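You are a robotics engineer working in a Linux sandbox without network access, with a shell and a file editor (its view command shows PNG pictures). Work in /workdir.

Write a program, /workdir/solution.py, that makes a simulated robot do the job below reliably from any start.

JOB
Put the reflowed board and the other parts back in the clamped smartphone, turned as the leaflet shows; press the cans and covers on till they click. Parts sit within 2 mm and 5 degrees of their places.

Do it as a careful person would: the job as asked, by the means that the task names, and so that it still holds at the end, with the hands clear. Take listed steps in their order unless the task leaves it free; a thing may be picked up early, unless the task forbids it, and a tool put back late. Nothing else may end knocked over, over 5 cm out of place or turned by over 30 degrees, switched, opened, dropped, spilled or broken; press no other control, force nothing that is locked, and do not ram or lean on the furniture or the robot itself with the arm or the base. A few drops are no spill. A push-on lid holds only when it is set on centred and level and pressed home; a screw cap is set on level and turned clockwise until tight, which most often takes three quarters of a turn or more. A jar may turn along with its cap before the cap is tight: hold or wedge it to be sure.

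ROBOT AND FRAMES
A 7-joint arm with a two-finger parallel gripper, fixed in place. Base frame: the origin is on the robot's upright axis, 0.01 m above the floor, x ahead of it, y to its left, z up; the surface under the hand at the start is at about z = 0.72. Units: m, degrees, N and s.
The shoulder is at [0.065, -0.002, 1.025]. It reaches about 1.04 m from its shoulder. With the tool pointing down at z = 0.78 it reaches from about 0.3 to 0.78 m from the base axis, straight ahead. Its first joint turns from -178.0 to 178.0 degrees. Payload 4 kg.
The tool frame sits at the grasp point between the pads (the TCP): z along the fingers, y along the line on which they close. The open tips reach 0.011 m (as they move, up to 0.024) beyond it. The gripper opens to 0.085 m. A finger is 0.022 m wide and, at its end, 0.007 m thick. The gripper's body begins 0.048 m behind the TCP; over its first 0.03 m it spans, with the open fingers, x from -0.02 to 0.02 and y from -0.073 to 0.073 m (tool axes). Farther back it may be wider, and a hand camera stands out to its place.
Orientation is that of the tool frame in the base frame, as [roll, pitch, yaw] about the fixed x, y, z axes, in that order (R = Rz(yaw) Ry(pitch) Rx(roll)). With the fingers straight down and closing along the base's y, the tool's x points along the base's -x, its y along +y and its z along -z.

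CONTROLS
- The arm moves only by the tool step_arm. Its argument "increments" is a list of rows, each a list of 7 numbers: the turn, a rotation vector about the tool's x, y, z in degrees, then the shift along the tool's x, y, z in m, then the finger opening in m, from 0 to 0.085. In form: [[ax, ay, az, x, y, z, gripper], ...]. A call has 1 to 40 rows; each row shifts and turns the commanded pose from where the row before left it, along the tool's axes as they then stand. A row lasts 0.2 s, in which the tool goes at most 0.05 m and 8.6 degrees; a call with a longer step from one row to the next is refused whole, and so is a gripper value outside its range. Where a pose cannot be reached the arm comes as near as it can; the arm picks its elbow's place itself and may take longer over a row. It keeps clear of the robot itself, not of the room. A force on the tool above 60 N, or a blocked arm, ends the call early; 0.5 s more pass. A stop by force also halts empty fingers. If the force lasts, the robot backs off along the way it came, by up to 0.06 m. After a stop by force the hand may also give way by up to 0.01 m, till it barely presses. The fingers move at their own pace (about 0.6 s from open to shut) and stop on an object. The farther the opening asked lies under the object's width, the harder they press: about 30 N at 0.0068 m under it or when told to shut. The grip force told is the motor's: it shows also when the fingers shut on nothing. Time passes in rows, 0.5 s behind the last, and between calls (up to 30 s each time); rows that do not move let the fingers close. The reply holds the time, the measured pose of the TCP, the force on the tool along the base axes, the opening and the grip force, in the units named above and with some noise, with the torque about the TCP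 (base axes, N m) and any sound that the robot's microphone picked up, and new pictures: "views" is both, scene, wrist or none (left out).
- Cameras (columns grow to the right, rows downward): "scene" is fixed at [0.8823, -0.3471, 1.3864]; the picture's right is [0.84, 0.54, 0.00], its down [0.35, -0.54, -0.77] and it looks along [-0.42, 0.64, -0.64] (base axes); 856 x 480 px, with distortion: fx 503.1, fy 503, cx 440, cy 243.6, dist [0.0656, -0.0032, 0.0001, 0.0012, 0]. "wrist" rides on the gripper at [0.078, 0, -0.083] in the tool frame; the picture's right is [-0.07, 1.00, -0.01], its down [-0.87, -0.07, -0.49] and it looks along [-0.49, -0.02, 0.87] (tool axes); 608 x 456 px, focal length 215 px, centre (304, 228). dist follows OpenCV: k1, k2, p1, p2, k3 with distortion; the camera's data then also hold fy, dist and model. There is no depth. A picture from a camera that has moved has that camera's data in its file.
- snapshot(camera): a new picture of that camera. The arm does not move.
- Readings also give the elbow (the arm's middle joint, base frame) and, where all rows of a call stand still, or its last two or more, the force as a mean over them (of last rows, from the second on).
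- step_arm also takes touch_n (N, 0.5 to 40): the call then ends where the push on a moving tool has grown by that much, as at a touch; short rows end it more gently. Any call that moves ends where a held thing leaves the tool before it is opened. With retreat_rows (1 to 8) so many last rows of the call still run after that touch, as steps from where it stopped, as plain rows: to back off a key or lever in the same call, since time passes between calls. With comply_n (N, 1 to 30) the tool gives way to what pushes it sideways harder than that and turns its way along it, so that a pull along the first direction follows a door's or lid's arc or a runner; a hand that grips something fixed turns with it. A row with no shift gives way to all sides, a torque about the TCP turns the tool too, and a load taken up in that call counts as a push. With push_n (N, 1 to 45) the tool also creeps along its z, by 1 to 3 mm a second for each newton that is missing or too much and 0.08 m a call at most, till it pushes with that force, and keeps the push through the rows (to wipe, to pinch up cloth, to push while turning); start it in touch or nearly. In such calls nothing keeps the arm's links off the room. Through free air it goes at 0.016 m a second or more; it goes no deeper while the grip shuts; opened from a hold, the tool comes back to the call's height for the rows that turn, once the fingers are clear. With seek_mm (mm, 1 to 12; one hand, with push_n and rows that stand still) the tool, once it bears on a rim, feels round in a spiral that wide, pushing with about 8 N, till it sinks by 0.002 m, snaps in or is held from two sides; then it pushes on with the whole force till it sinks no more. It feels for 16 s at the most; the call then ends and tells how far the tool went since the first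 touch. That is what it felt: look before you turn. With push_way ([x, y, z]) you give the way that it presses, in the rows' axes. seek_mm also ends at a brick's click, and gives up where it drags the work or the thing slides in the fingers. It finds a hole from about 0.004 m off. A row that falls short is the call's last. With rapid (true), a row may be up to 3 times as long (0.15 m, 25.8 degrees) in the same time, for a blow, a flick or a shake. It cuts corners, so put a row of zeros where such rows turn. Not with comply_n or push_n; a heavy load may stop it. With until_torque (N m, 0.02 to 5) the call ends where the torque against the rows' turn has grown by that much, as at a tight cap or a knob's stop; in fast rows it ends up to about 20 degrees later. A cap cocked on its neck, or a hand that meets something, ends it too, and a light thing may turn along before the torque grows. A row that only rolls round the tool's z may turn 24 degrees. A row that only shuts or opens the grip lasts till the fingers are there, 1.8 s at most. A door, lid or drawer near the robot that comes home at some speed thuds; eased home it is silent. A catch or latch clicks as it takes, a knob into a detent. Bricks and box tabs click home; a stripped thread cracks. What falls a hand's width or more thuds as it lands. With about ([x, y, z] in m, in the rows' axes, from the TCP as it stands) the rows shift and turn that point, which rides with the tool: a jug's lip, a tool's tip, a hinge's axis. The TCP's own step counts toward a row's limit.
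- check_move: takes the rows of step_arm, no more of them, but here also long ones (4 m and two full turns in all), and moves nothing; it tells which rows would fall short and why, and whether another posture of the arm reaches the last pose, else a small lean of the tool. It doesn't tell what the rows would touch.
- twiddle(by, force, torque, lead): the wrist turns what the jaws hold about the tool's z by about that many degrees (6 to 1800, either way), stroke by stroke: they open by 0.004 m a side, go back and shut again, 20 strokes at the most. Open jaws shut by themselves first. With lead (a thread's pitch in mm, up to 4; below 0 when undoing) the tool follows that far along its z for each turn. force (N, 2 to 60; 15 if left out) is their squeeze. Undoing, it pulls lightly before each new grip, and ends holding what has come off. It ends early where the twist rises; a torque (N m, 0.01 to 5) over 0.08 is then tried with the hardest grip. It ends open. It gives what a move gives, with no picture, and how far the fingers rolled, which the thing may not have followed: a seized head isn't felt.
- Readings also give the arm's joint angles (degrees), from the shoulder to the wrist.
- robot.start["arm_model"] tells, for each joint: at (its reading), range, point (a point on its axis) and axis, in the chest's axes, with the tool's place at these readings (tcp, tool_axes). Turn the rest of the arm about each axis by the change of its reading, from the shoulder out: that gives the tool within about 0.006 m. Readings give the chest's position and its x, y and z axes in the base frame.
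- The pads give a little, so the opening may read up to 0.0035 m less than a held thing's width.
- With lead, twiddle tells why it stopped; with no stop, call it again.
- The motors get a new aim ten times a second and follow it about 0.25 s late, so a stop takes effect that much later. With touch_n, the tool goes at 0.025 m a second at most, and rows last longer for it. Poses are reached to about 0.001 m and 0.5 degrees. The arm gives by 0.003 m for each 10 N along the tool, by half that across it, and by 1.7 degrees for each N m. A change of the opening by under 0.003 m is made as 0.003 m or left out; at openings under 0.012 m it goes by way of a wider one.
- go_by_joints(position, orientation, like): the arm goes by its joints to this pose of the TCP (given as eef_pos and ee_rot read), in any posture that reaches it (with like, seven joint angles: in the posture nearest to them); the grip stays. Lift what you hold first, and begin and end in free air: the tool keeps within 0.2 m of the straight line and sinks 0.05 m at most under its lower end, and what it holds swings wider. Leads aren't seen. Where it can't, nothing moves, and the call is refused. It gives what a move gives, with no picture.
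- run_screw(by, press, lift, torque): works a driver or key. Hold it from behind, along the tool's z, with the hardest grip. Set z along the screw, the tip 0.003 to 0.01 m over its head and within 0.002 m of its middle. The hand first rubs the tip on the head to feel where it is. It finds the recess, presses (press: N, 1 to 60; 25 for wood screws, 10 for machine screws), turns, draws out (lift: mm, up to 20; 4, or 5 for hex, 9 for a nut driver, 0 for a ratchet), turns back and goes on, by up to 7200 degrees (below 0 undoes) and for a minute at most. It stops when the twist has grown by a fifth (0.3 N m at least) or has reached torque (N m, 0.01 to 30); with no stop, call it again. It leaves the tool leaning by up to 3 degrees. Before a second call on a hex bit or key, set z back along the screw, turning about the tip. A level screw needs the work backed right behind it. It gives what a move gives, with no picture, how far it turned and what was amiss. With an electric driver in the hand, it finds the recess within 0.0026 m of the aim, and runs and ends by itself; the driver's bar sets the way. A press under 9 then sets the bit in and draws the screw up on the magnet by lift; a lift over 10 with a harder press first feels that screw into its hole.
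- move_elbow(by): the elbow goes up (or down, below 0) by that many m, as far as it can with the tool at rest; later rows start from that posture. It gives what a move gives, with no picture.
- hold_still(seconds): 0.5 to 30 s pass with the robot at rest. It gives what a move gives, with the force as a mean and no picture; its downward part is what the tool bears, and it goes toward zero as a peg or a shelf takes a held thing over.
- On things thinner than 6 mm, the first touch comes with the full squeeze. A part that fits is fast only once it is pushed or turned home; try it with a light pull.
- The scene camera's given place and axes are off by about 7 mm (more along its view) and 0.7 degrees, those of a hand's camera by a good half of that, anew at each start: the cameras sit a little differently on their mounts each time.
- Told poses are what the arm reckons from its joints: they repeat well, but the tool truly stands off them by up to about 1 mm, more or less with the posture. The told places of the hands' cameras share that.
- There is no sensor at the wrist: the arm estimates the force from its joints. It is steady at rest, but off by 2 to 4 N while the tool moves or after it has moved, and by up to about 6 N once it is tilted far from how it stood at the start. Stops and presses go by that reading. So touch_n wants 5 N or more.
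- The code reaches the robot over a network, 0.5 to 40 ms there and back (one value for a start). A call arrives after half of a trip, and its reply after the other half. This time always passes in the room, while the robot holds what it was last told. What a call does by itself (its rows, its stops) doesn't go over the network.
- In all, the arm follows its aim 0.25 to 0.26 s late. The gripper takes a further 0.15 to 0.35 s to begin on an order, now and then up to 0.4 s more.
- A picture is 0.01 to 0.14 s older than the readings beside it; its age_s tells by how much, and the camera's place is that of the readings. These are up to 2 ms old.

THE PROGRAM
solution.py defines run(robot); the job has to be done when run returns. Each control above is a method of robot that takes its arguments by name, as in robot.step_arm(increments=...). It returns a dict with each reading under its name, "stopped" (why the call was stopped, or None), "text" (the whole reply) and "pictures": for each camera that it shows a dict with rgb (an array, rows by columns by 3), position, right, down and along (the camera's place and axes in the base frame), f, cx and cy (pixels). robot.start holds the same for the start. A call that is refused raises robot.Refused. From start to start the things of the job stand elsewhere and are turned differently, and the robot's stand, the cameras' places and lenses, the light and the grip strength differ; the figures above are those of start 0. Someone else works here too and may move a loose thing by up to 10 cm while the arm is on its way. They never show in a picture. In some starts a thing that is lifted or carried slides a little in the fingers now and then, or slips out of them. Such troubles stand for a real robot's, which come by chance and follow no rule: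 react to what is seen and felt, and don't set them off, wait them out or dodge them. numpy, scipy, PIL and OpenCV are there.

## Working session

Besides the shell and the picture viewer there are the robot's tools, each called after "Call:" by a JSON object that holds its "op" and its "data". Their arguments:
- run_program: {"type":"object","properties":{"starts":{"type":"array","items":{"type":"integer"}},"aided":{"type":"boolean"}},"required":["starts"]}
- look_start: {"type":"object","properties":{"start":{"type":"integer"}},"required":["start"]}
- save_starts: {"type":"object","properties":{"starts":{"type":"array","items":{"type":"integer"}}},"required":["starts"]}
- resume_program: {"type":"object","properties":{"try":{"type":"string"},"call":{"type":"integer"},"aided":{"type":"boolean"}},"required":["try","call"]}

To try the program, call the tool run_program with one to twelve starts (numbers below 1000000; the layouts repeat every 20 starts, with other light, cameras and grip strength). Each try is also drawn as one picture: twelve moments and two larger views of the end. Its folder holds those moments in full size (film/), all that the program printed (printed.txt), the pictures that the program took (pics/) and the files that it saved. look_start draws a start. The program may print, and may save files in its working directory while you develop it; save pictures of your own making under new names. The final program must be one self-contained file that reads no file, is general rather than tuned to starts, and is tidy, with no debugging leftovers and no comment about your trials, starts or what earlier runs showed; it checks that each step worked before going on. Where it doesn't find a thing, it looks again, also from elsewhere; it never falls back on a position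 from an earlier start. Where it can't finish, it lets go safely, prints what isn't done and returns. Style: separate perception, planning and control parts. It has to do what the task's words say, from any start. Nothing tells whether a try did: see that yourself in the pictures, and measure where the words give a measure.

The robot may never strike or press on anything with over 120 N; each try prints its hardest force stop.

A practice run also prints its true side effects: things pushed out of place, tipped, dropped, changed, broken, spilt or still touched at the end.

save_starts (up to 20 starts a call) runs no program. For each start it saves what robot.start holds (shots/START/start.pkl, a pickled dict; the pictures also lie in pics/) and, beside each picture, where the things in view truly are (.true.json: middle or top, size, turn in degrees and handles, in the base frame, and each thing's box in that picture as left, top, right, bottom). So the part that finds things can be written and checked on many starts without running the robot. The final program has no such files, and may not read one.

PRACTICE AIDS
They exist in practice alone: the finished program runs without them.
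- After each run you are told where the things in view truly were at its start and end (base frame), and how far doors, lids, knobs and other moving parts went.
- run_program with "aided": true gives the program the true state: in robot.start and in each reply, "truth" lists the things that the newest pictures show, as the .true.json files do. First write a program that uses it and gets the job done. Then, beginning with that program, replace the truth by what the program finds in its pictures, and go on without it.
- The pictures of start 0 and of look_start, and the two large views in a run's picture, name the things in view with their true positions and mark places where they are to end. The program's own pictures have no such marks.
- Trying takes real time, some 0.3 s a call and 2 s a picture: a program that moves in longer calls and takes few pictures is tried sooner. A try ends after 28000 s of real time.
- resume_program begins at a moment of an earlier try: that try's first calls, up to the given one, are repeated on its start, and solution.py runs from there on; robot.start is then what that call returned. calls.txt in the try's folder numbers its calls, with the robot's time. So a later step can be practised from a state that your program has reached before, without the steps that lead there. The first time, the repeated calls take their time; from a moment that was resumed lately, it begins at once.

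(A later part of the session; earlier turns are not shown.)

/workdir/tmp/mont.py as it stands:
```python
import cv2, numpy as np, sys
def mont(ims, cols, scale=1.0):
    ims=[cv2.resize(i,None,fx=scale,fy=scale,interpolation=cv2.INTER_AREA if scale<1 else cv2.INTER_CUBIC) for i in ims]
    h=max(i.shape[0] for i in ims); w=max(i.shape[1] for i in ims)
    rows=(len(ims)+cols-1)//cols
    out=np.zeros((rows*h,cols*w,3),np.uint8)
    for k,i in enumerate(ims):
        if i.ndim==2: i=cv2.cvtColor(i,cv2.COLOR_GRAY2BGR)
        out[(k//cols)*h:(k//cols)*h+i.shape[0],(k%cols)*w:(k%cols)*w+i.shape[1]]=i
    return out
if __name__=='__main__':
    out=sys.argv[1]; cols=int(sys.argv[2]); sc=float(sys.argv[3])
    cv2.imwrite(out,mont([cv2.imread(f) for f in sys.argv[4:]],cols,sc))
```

View /workdir/tmp/scenes_a.png

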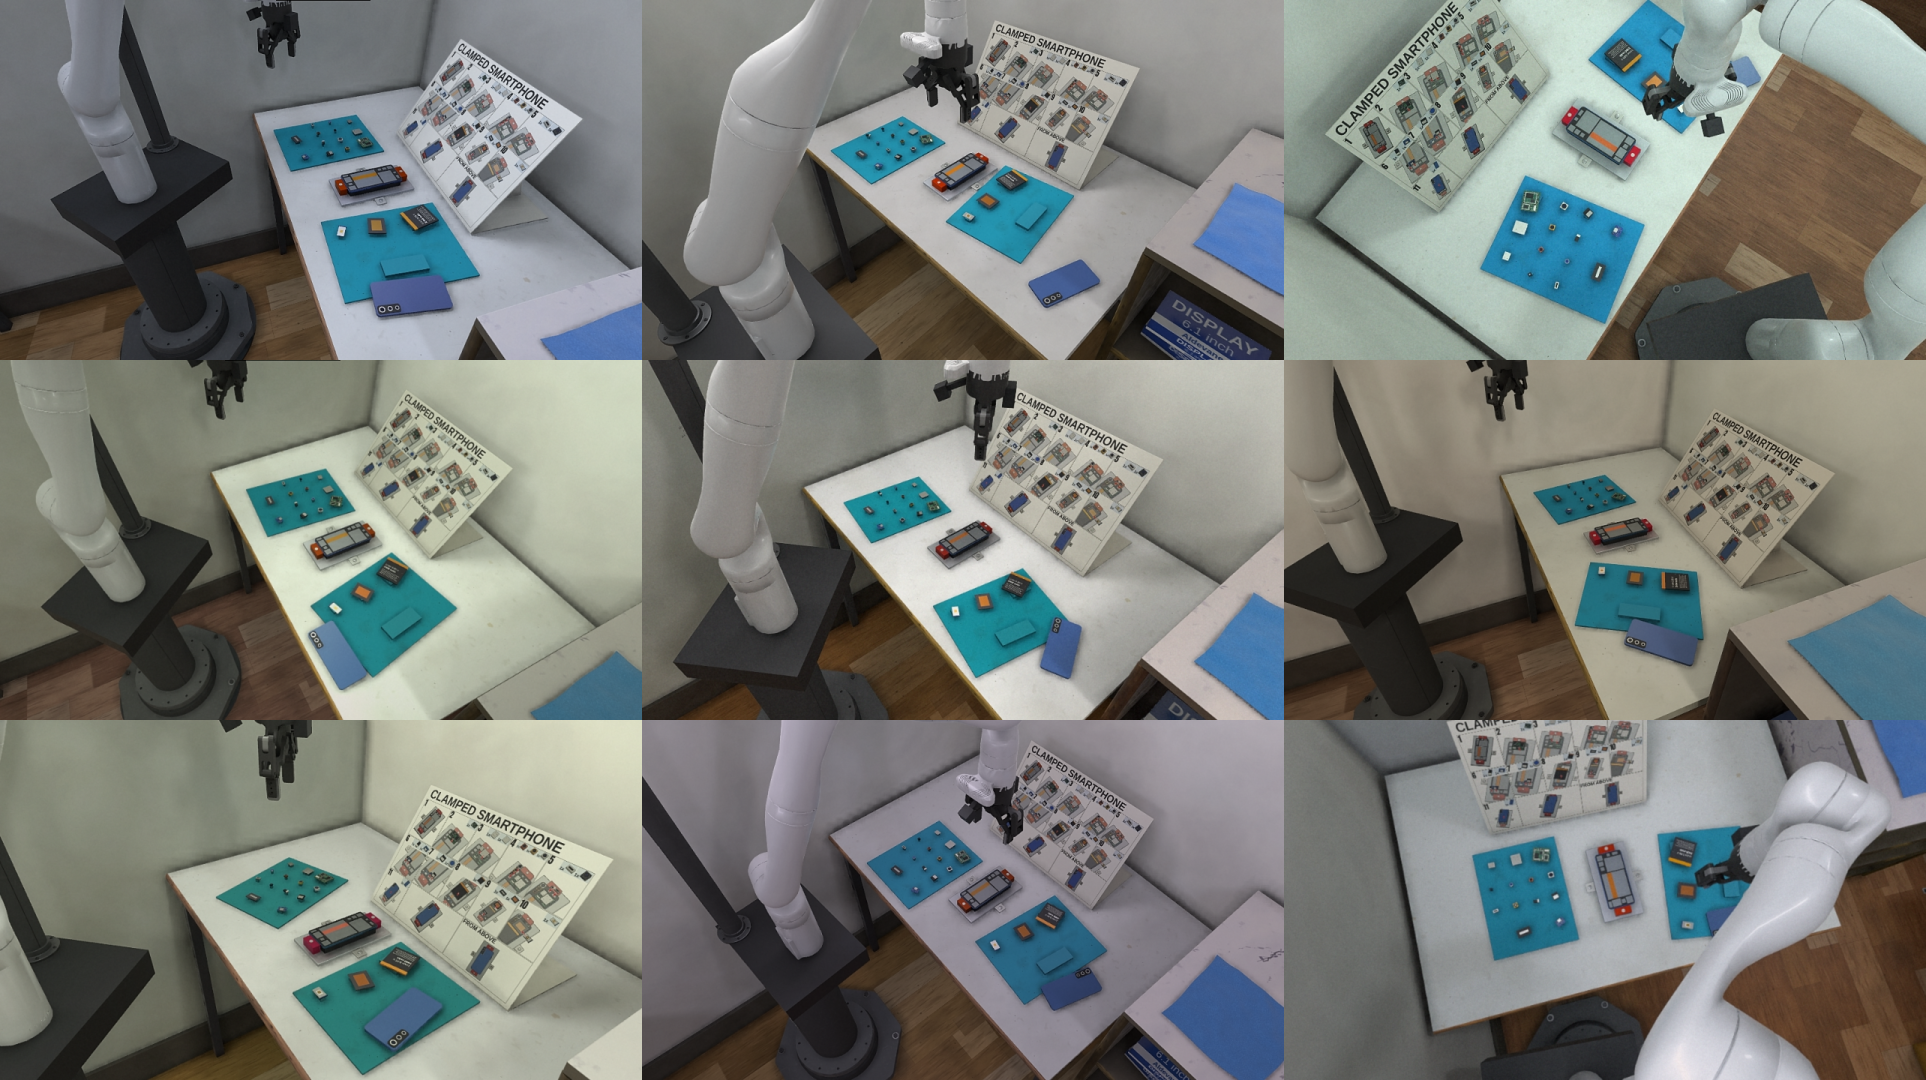

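View /workdir/tmp/scenes_b.png

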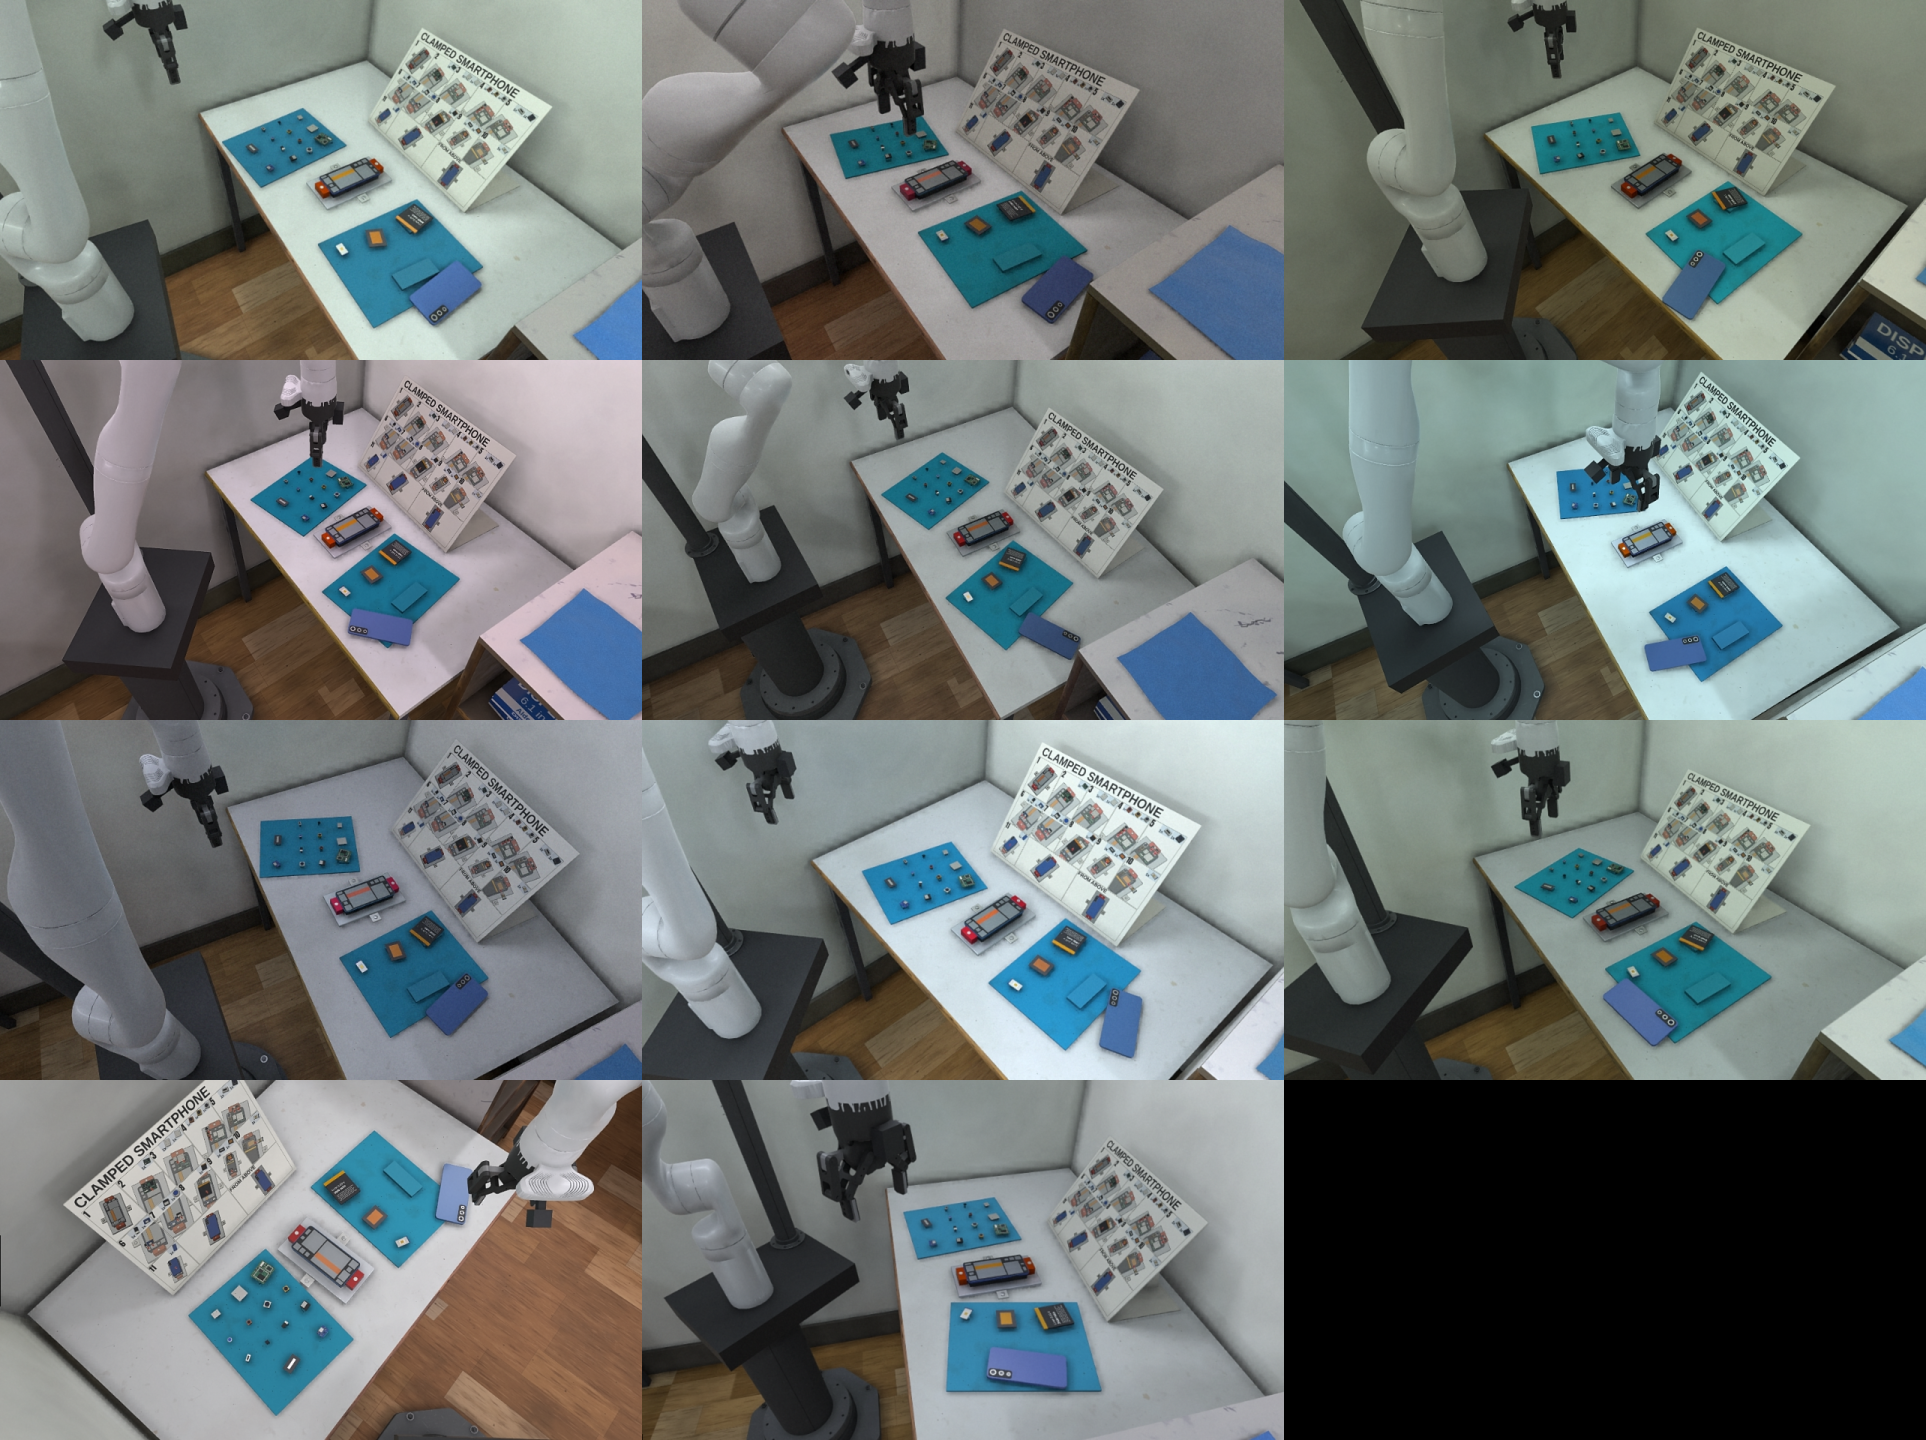

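```bash
cd /workdir; mkdir -p dev; cat > dev/base.py <<'E'
import numpy as np, cv2, pickle, time
from scipy.spatial.transform import Rotation as Rot

def Rz(d):
    a=np.radians(d); c,s=np.cos(a),np.sin(a)
    return np.array([[c,-s,0],[s,c,0],[0,0,1.]])
def Ry(d): return Rot.from_euler('y',d,degrees=True).as_matrix()
def Rx(d): return Rot.from_euler('x',d,degrees=True).as_matrix()
DOWN=np.diag([-1.,1,-1])
def down(yaw=0): return Rz(yaw)@DOWN

class Arm:
    def __init__(s,robot):
        s.r=robot; s.take(robot.start); s.cp=s.p.copy(); s.cR=s.R.copy(); s.g=min(0.085,robot.start['finger_gap']); s.n=0
    def take(s,o):
        s.o=o; s.p=np.array(o['eef_pos'],float); s.R=Rot.from_euler('xyz',o['ee_rot'],degrees=True).as_matrix()
        return o
    def rows(s,p0,R0,p,R,g,step=0.04,ang=8):
        rv=Rot.from_matrix(R0.T@R).as_rotvec()
        n=max(1,int(np.ceil(np.linalg.norm(p-p0)/step)),int(np.ceil(np.degrees(np.linalg.norm(rv))/ang)))
        out=[];Rc=R0
        for i in range(n):
            out.append([*np.degrees(rv/n),*(Rc.T@(p-p0)/n),g])
            Rc=Rc@Rot.from_rotvec(rv/n).as_matrix()
        return [[float(x) for x in r] for r in out]
    def go(s,p,R=None,g=None,step=0.04,**kw):
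        p=np.array(p,float)
        if R is None: R=s.cR
        if g is not None: s.g=g
        rows=s.rows(s.p,s.R,p,R,s.g,step)
        while rows:
            k=dict(kw) if len(rows)<=40 else {}
            o=s.take(s.r.step_arm(increments=rows[:40],**k)); rows=rows[40:]
            if o['stopped']: break
        s.cp=p;s.cR=R
        print('go',np.round(p,4),'err',np.round((s.p-p)*1000,1),np.round(np.degrees(Rot.from_matrix(s.R@R.T).as_rotvec()),2),'F',o['force'],'gap',o['finger_gap'],o['grasp_force'],'t',o['time'],o['stopped'],o.get('sound'))
        return o
    def snap(s,name,cam='wrist'):
        o=s.r.snapshot(camera=cam)
        d=dict(o); d['arm']=(s.p,s.R)
        pickle.dump(d,open(f'{name}.pkl','wb'))
        return o
E
cat dev/base.py > solution.py; cat >> solution.py <<'E'
def run(robot):
    a=Arm(robot)
    CAM=np.array([0.078,0,-0.083])
    o=a.go([0.62,0.13,0.90],down(0))
    print(o['text']); print(list(o.keys()))
    o=a.snap('ph0'); print(o['text']); print(list(o.keys()))
    a.go([0.62,0.13,0.83],down(0)); a.snap('ph1')
    a.go([0.66,0.13,0.80],down(0)); a.snap('ph2')
    a.go([0.60,0.13,0.80],down(0)); a.snap('ph3')
    for i,(x,y) in enumerate([(0.68,0.30),(0.68,0.38),(0.61,0.38),(0.61,0.29),(0.53,0.31)]):
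        a.go([x,y,0.79 if i else 0.8],down(0)); a.snap(f'mat{i}')
    a.go([0.55,0.1,0.86],down(0))
    for i,(x,y) in enumerate([(0.56,-0.03),(0.63,-0.03),(0.72,-0.03),(0.56,-0.29)]):
        a.go([x,y,0.80],down(0)); a.snap(f'matb{i}')
    a.go([0.6,0.05,0.95],down(0))
    R=Ry(-45)@down(0)
    a.go([0.70,0.056,1.0],R); o=a.snap('leaf')
    print(o['truth'])
E
```

```text
(no output)
```

Call:
{"op": "run_program", "data": {"starts": [1], "aided": true}}

```text
start 1: the program ran to its end; ended at 26 s after 30 calls; force stops 0; side effects: none; picture: runs/003_start1/film.png
truly, at the start (base frame, m): reflowed main board middle [0.648, 0.274, 0.753], turned 61.0 degrees; main camera middle [0.587, 0.263, 0.754], turned -89.0 degrees; wide camera middle [0.589, 0.315, 0.754], turned -99.0 degrees; earpiece middle [0.535, 0.311, 0.753], turned 88.0 degrees; audio jack middle [0.54, 0.413, 0.753], turned 34.0 degrees; loudspeaker middle [0.535, 0.267, 0.753], turned -78.0 degrees; port board middle [0.475, 0.277, 0.753], turned -76.0 degrees; phone battery middle [0.675, -0.024, 0.753], turned -98.0 degrees; card tray middle [0.504, -0.032, 0.752], turned -82.0 degrees; large shield can middle [0.648, 0.334, 0.751], turned 93.0 degrees; small shield can middle [0.65, 0.395, 0.751], turned 176.0 degrees; board cover middle [0.575, -0.029, 0.75], turned 89.0 degrees; lower cover middle [0.473, 0.354, 0.75], turned 88.0 degrees; back cover middle [0.509, -0.294, 0.742], turned 70.0 degrees; blue parts board middle [0.604, -0.083, 0.745], turned -83.0 degrees; leaflet middle [0.88, 0.056, 0.88], turned -91.0 degrees
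truly, at the end (base frame, m): reflowed main board middle [0.648, 0.274, 0.753], turned 61.0 degrees; main camera middle [0.587, 0.263, 0.754], turned -89.0 degrees; wide camera middle [0.589, 0.315, 0.754], turned -99.0 degrees; audio jack middle [0.54, 0.413, 0.753], turned 34.0 degrees; loudspeaker middle [0.535, 0.267, 0.753], turned -78.0 degrees; port board middle [0.475, 0.277, 0.753], turned -76.0 degrees; phone battery middle [0.675, -0.024, 0.753], turned -98.0 degrees; card tray middle [0.504, -0.032, 0.752], turned -82.0 degrees; large shield can middle [0.648, 0.334, 0.751], turned 93.0 degrees; small shield can middle [0.65, 0.395, 0.751], turned 176.0 degrees; board cover middle [0.575, -0.029, 0.75], turned 89.0 degrees; lower cover middle [0.473, 0.354, 0.75], turned 88.0 degrees; back cover middle [0.509, -0.294, 0.742], turned 70.0 degrees; leaflet middle [0.88, 0.056, 0.88], turned -91.0 degrees; blue parts board middle [0.604, -0.083, 0.745], turned -83.0 degrees; blue parts board middle [0.555, 0.337, 0.745], turned -92.0 degrees
5] [-0.1  0.  -0.1] F [-2.1, -0.7, -0.7] gap 0.0851 0.0 t 23.8 None None
go [0.7   0.056 1.   ] err [-1.   0.2 -0.4] [0.21 0.3  0.11] F [-3.3, 2.5, -0.6] gap 0.0851 0.1 t 25.6 None None
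[{'name': 'reflowed main board', 'centre': [0.648, 0.274, 0.753], 'size': [0.041, 0.034, 0.003], 'yaw': 61.0, 'tilt': 0, 'foot_top_z': [0.751, 0.754]}, {'name': 'main camera', 'centre': [0.587, 0.263, 0.754], 'size': [0.013, 0.013, 0.006], 'yaw': -89.0, 'tilt': 0, 'foot_top_z': [0.751, 0.757]}, {'name': 'wide camera', 'centre': [0.589, 0.315, 0.754], 'size': [0.01, 0.01, 0.005], 'yaw': -99.0, 'tilt': 0, 'foot_top_z': [0.751, 0.757]}, {'name': 'audio jack', 'centre': [0.54, 0.413, 0.753], 'size': [0.007, 0.014, 0.004], 'yaw': 34.0, 'tilt': 0, 'foot_top_z': [0.751, 0.755]}, {'name': 'loudspeaker', 'centre': [0.535, 0.267, 0.753], 'size': [0.015, 0.016, 0.004], 'yaw': -78.0, 'tilt': 0, 'foot_top_z': [0.751, 0.755]}, {'name': 'port board', 'centre': [0.475, 0.277, 0.753], 'size': [0.02, 0.016, 0.004], 'yaw': -76.0, 'tilt': 0, 'foot_top_z': [0.751, 0.755]}, {'name': 'phone battery', 'centre': [0.675, -0.024, 0.753], 'size': [0.055, 0.062, 0.004], 'yaw': -98.0, 'tilt': 0, 'foot_top_z': [0.751, 0.756]}, {'name': 'card tray', 'centre': [0.504, -0.032, 0.752], 'size': [0.027, 0.018, 0.003], 'yaw': -82.0, 'tilt': 0, 'foot_top_z': [0.751, 0.753]}, {'name': 'large shield can', 'centre': [0.648, 0.334, 0.751], 'size': [0.023, 0.025, 0.002], 'yaw': 93.0, 'tilt': 0, 'foot_top_z': [0.75, 0.752]}, {'name': 'small shield can', 'centre': [0.65, 0.395, 0.751], 'size': [0.012, 0.015, 0.002], 'yaw': 176.0, 'tilt': 0, 'foot_top_z': [0.75, 0.752]}, {'name': 'board cover', 'centre': [0.575, -0.029, 0.75], 'size': [0.044, 0.037, 0.003], 'yaw': 89.0, 'tilt': 0, 'foot_top_z': [0.749, 0.752]}, {'name': 'lower cover', 'centre': [0.473, 0.354, 0.75], 'size': [0.033, 0.019, 0.003], 'yaw': 88.0, 'tilt': 0, 'foot_top_z': [0.749, 0.752]}, {'name': 'back cover', 'centre': [0.509, -0.294, 0.742], 'size': [0.064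, 0.137, 0.007], 'yaw': 70.0, 'tilt': 0, 'foot_top_z': [0.738, 0.746]}, {'name': 'leaflet', 'centre': [0.88, 0.056, 0.88], 'size': [0.448, 0.205, 0.283], 'yaw': -91.0, 'tilt': 0, 'foot_top_z': [0.738, 1.021]}, {'name': 'blue parts board', 'centre': [0.604, -0.083, 0.745], 'size': [0.205, 0.263, 0.013], 'yaw': -83.0, 'tilt': 0, 'foot_top_z': [0.738, 0.751]}, {'name': 'blue parts board', 'centre': [0.555, 0.337, 0.745], 'size': [0.205, 0.263, 0.013], 'yaw': -92.0, 'tilt': 0, 'foot_top_z': [0.738, 0.751]}]
```

```bash
cd /workdir; ls -R runs/003_start1 | head -120; cut -c1-250 runs/003_start1/printed.txt; cat runs/003_start1/calls.txt | head
```

```text
runs/003_start1:
calls.txt
film
film.png
leaf.pkl
mat0.pkl
mat1.pkl
mat2.pkl
mat3.pkl
mat4.pkl
matb0.pkl
matb1.pkl
matb2.pkl
matb3.pkl
ph0.pkl
ph1.pkl
ph2.pkl
ph3.pkl
pics
printed.txt
solution.py

runs/003_start1/film:
00_0s.png
01_0s.png
02_5s.png
03_5s.png
04_11s.png
05_11s.png
06_17s.png
07_17s.png
08_24s.png
09_24s.png
10_26s.png
11_26s.png

runs/003_start1/pics:
000_scene.json
000_scene.png
000_wrist.json
000_wrist.png
002_wrist.json
002_wrist.png
004_wrist.json
004_wrist.png
006_wrist.json
006_wrist.png
009_wrist.json
009_wrist.png
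011_wrist.json
011_wrist.png
013_wrist.json
013_wrist.png
016_wrist.json
016_wrist.png
018_wrist.json
018_wrist.png
020_wrist.json
020_wrist.png
024_wrist.json
024_wrist.png
026_wrist.json
026_wrist.png
028_wrist.json
028_wrist.png
030_wrist.json
030_wrist.png
034_wrist.json
034_wrist.png
go [0.62 0.13 0.9 ] err [ 0.  -0.7  0.7] [0. 0. 0.] F [-0.4, 0.0, 0.3] gap 0.0851 0.1 t 2.3 None None
time: 2.3
eef_pos: [0.62, 0.1293, 0.9007]
ee_rot: [180.0, 0.0, -180.0]
force: [-0.4, 0.0, 0.3]
wrist_torque: [-0.03, -0.23, 0.08]
finger_gap: 0.0851
grasp_force: 0.1
joint angles: [-8.7, 51.2, -47.2, 69.2, 36.4, 74.2, 143.3]
elbow: [0.38, -0.057, 1.2919]
joints allow a turn about the tool's z of: [360.0, -40.0]
chest position: [-0.0, -0.0001, 1.0246]
chest axes: [[1.0, 0.0, 0.0], [0.0, 1.0, 0.0], [0.0, 0.0, 1.0]]
['stopped', 'text', 'time', 'eef_pos', 'ee_rot', 'force', 'wrist_torque', 'finger_gap', 'grasp_force', 'joint angles', 'elbow', "joints allow a turn about the tool's z of", 'chest position', 'chest axes', 'truth', 'pictures']
taken
['stopped', 'text', 'taken', 'truth', 'pictures']
go [0.62 0.13 0.83] err [ 0.1  0.4 -0.1] [0.  0.1 0. ] F [-1.1, 0.6, 0.5] gap 0.0851 0.0 t 3.2 None None
go [0.66 0.13 0.8 ] err [ 0.1 -0.9 -0.3] [0.  0.2 0. ] F [-2.3, 0.4, 0.1] gap 0.0851 0.1 t 4.2 None None
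go [0.6  0.13 0.8 ] err [ 0.1 -0.1  0. ] [-0.1 -0.2 -0.1] F [0.5, 0.7, -0.4] gap 0.0851 0.0 t 5.2 None None
go [0.68 0.3  0.8 ] err [-0.9  0.5 -0.3] [-0.1 -0.1 -0.1] F [-1.5, 0.5, 0.6] gap 0.0851 0.1 t 6.9 None None
go [0.68 0.38 0.79] err [ 0.8 -0.6  0.6] [ 0.1 -0.  -0. ] F [0.1, -1.0, 0.1] gap 0.0851 0.1 t 9.0 None None
go [0.61 0.38 0.79] err [-0.4  1.1 -1. ] [ 0.1 -0.  -0. ] F [-0.5, 0.1, 0.5] gap 0.0851 0.1 t 11.0 None None
go [0.61 0.29 0.79] err [ 0.1 -0.6  0.3] [ 0.2 -0.  -0. ] F [-0.4, 0.4, -0.5] gap 0.0851 0.1 t 12.3 None None
go [0.53 0.31 0.79] err [0.1 0.2 1.1] [-0.2 -0.2 -0.1] F [0.3, 0.2, 0.1] gap 0.0851 0.0 t 13.4 None None
go [0.55 0.1  0.86] err [ 0.5  0.  -0.6] [-0.   0.1  0.4] F [-1.4, 1.2, 0.7] gap 0.0851 0.1 t 15.2 None None
go [ 0.56 -0.03  0.8 ] err [0. 0. 0.] [-0.1  0.1  0. ] F [-0.9, 1.1, 0.8] gap 0.0851 0.0 t 16.7 None None
go [ 0.63 -0.03  0.8 ] err [-0.6  0.2 -0.3] [-0.   0.3  0.1] F [-1.2, 1.6, 0.6] gap 0.0851 0.2 t 17.6 None None
go [ 0.72 -0.03  0.8 ] err [0.2 0.1 0.2] [-0.  -0.4 -0.4] F [-1.3, 1.3, 0.6] gap 0.0851 0.1 t 18.9 None None
go [ 0.56 -0.29  0.8 ] err [ 0.9 -1.5  0.6] [-0.1  0.1  0.2] F [-1.0, 0.7, -0.6] gap 0.0851 0.0 t 21.3 None None
go [0.6  0.05 0.95] err [0.9 0.  1.5] [-0.1  0.  -0.1] F [-2.1, -0.7, -0.7] gap 0.0851 0.0 t 23.8 None None
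go [0.7   0.056 1.   ] err [-1.   0.2 -0.4] [0.21 0.3  0.11] F [-3.3, 2.5, -0.6] gap 0.0851 0.1 t 25.6 None None
[{'name': 'reflowed main board', 'centre': [0.648, 0.274, 0.753], 'size': [0.041, 0.034, 0.003], 'yaw': 61.0, 'tilt': 0, 'foot_top_z': [0.751, 0.754]}, {'name': 'main camera', 'centre': [0.587, 0.263, 0.754], 'size': [0.013, 0.013, 0.006], 'yaw': -89
1 2.3 s step_arm
2 2.3 s snapshot
3 3.2 s step_arm
4 3.2 s snapshot
5 4.2 s step_arm
6 4.2 s snapshot
7 5.2 s step_arm
8 5.2 s snapshot
9 6.9 s step_arm
10 6.9 s snapshot
```

View /workdir/runs/003_start1/film.png

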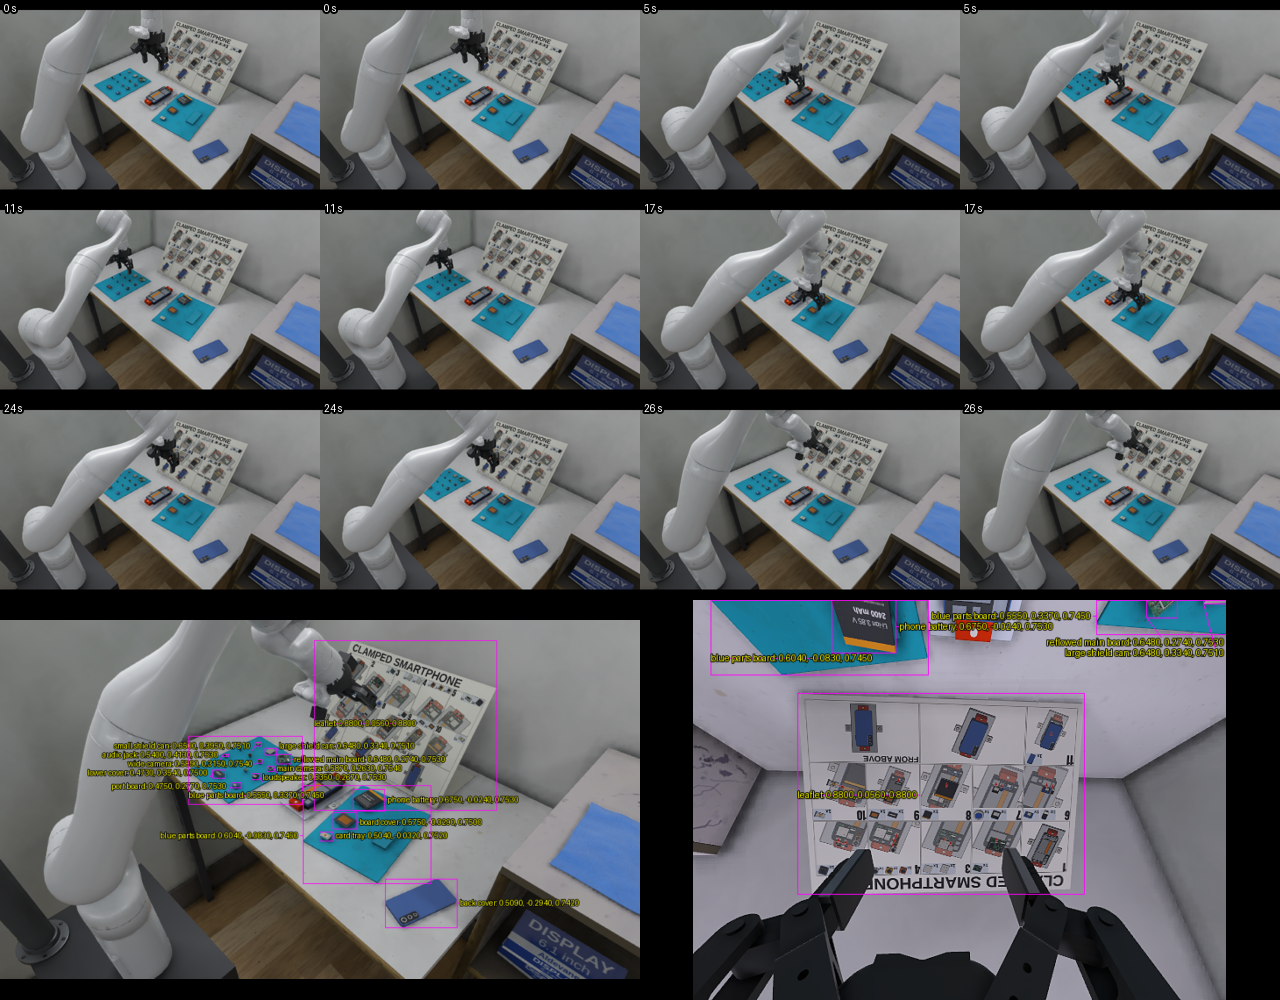

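```bash
cd /workdir; P=runs/003_start1/pics; python3 tmp/mont.py tmp/a.png 2 1.5 $P/002_wrist.png $P/004_wrist.png $P/006_wrist.png $P/009_wrist.png;  python3 tmp/mont.py tmp/b.png 2 1.5 $P/011_wrist.png $P/016_wrist.png $P/018_wrist.png $P/020_wrist.png; python3 tmp/mont.py tmp/c.png 2 1.5 $P/024_wrist.png $P/026_wrist.png $P/028_wrist.png $P/030_wrist.png
```

```text
(no output)
```

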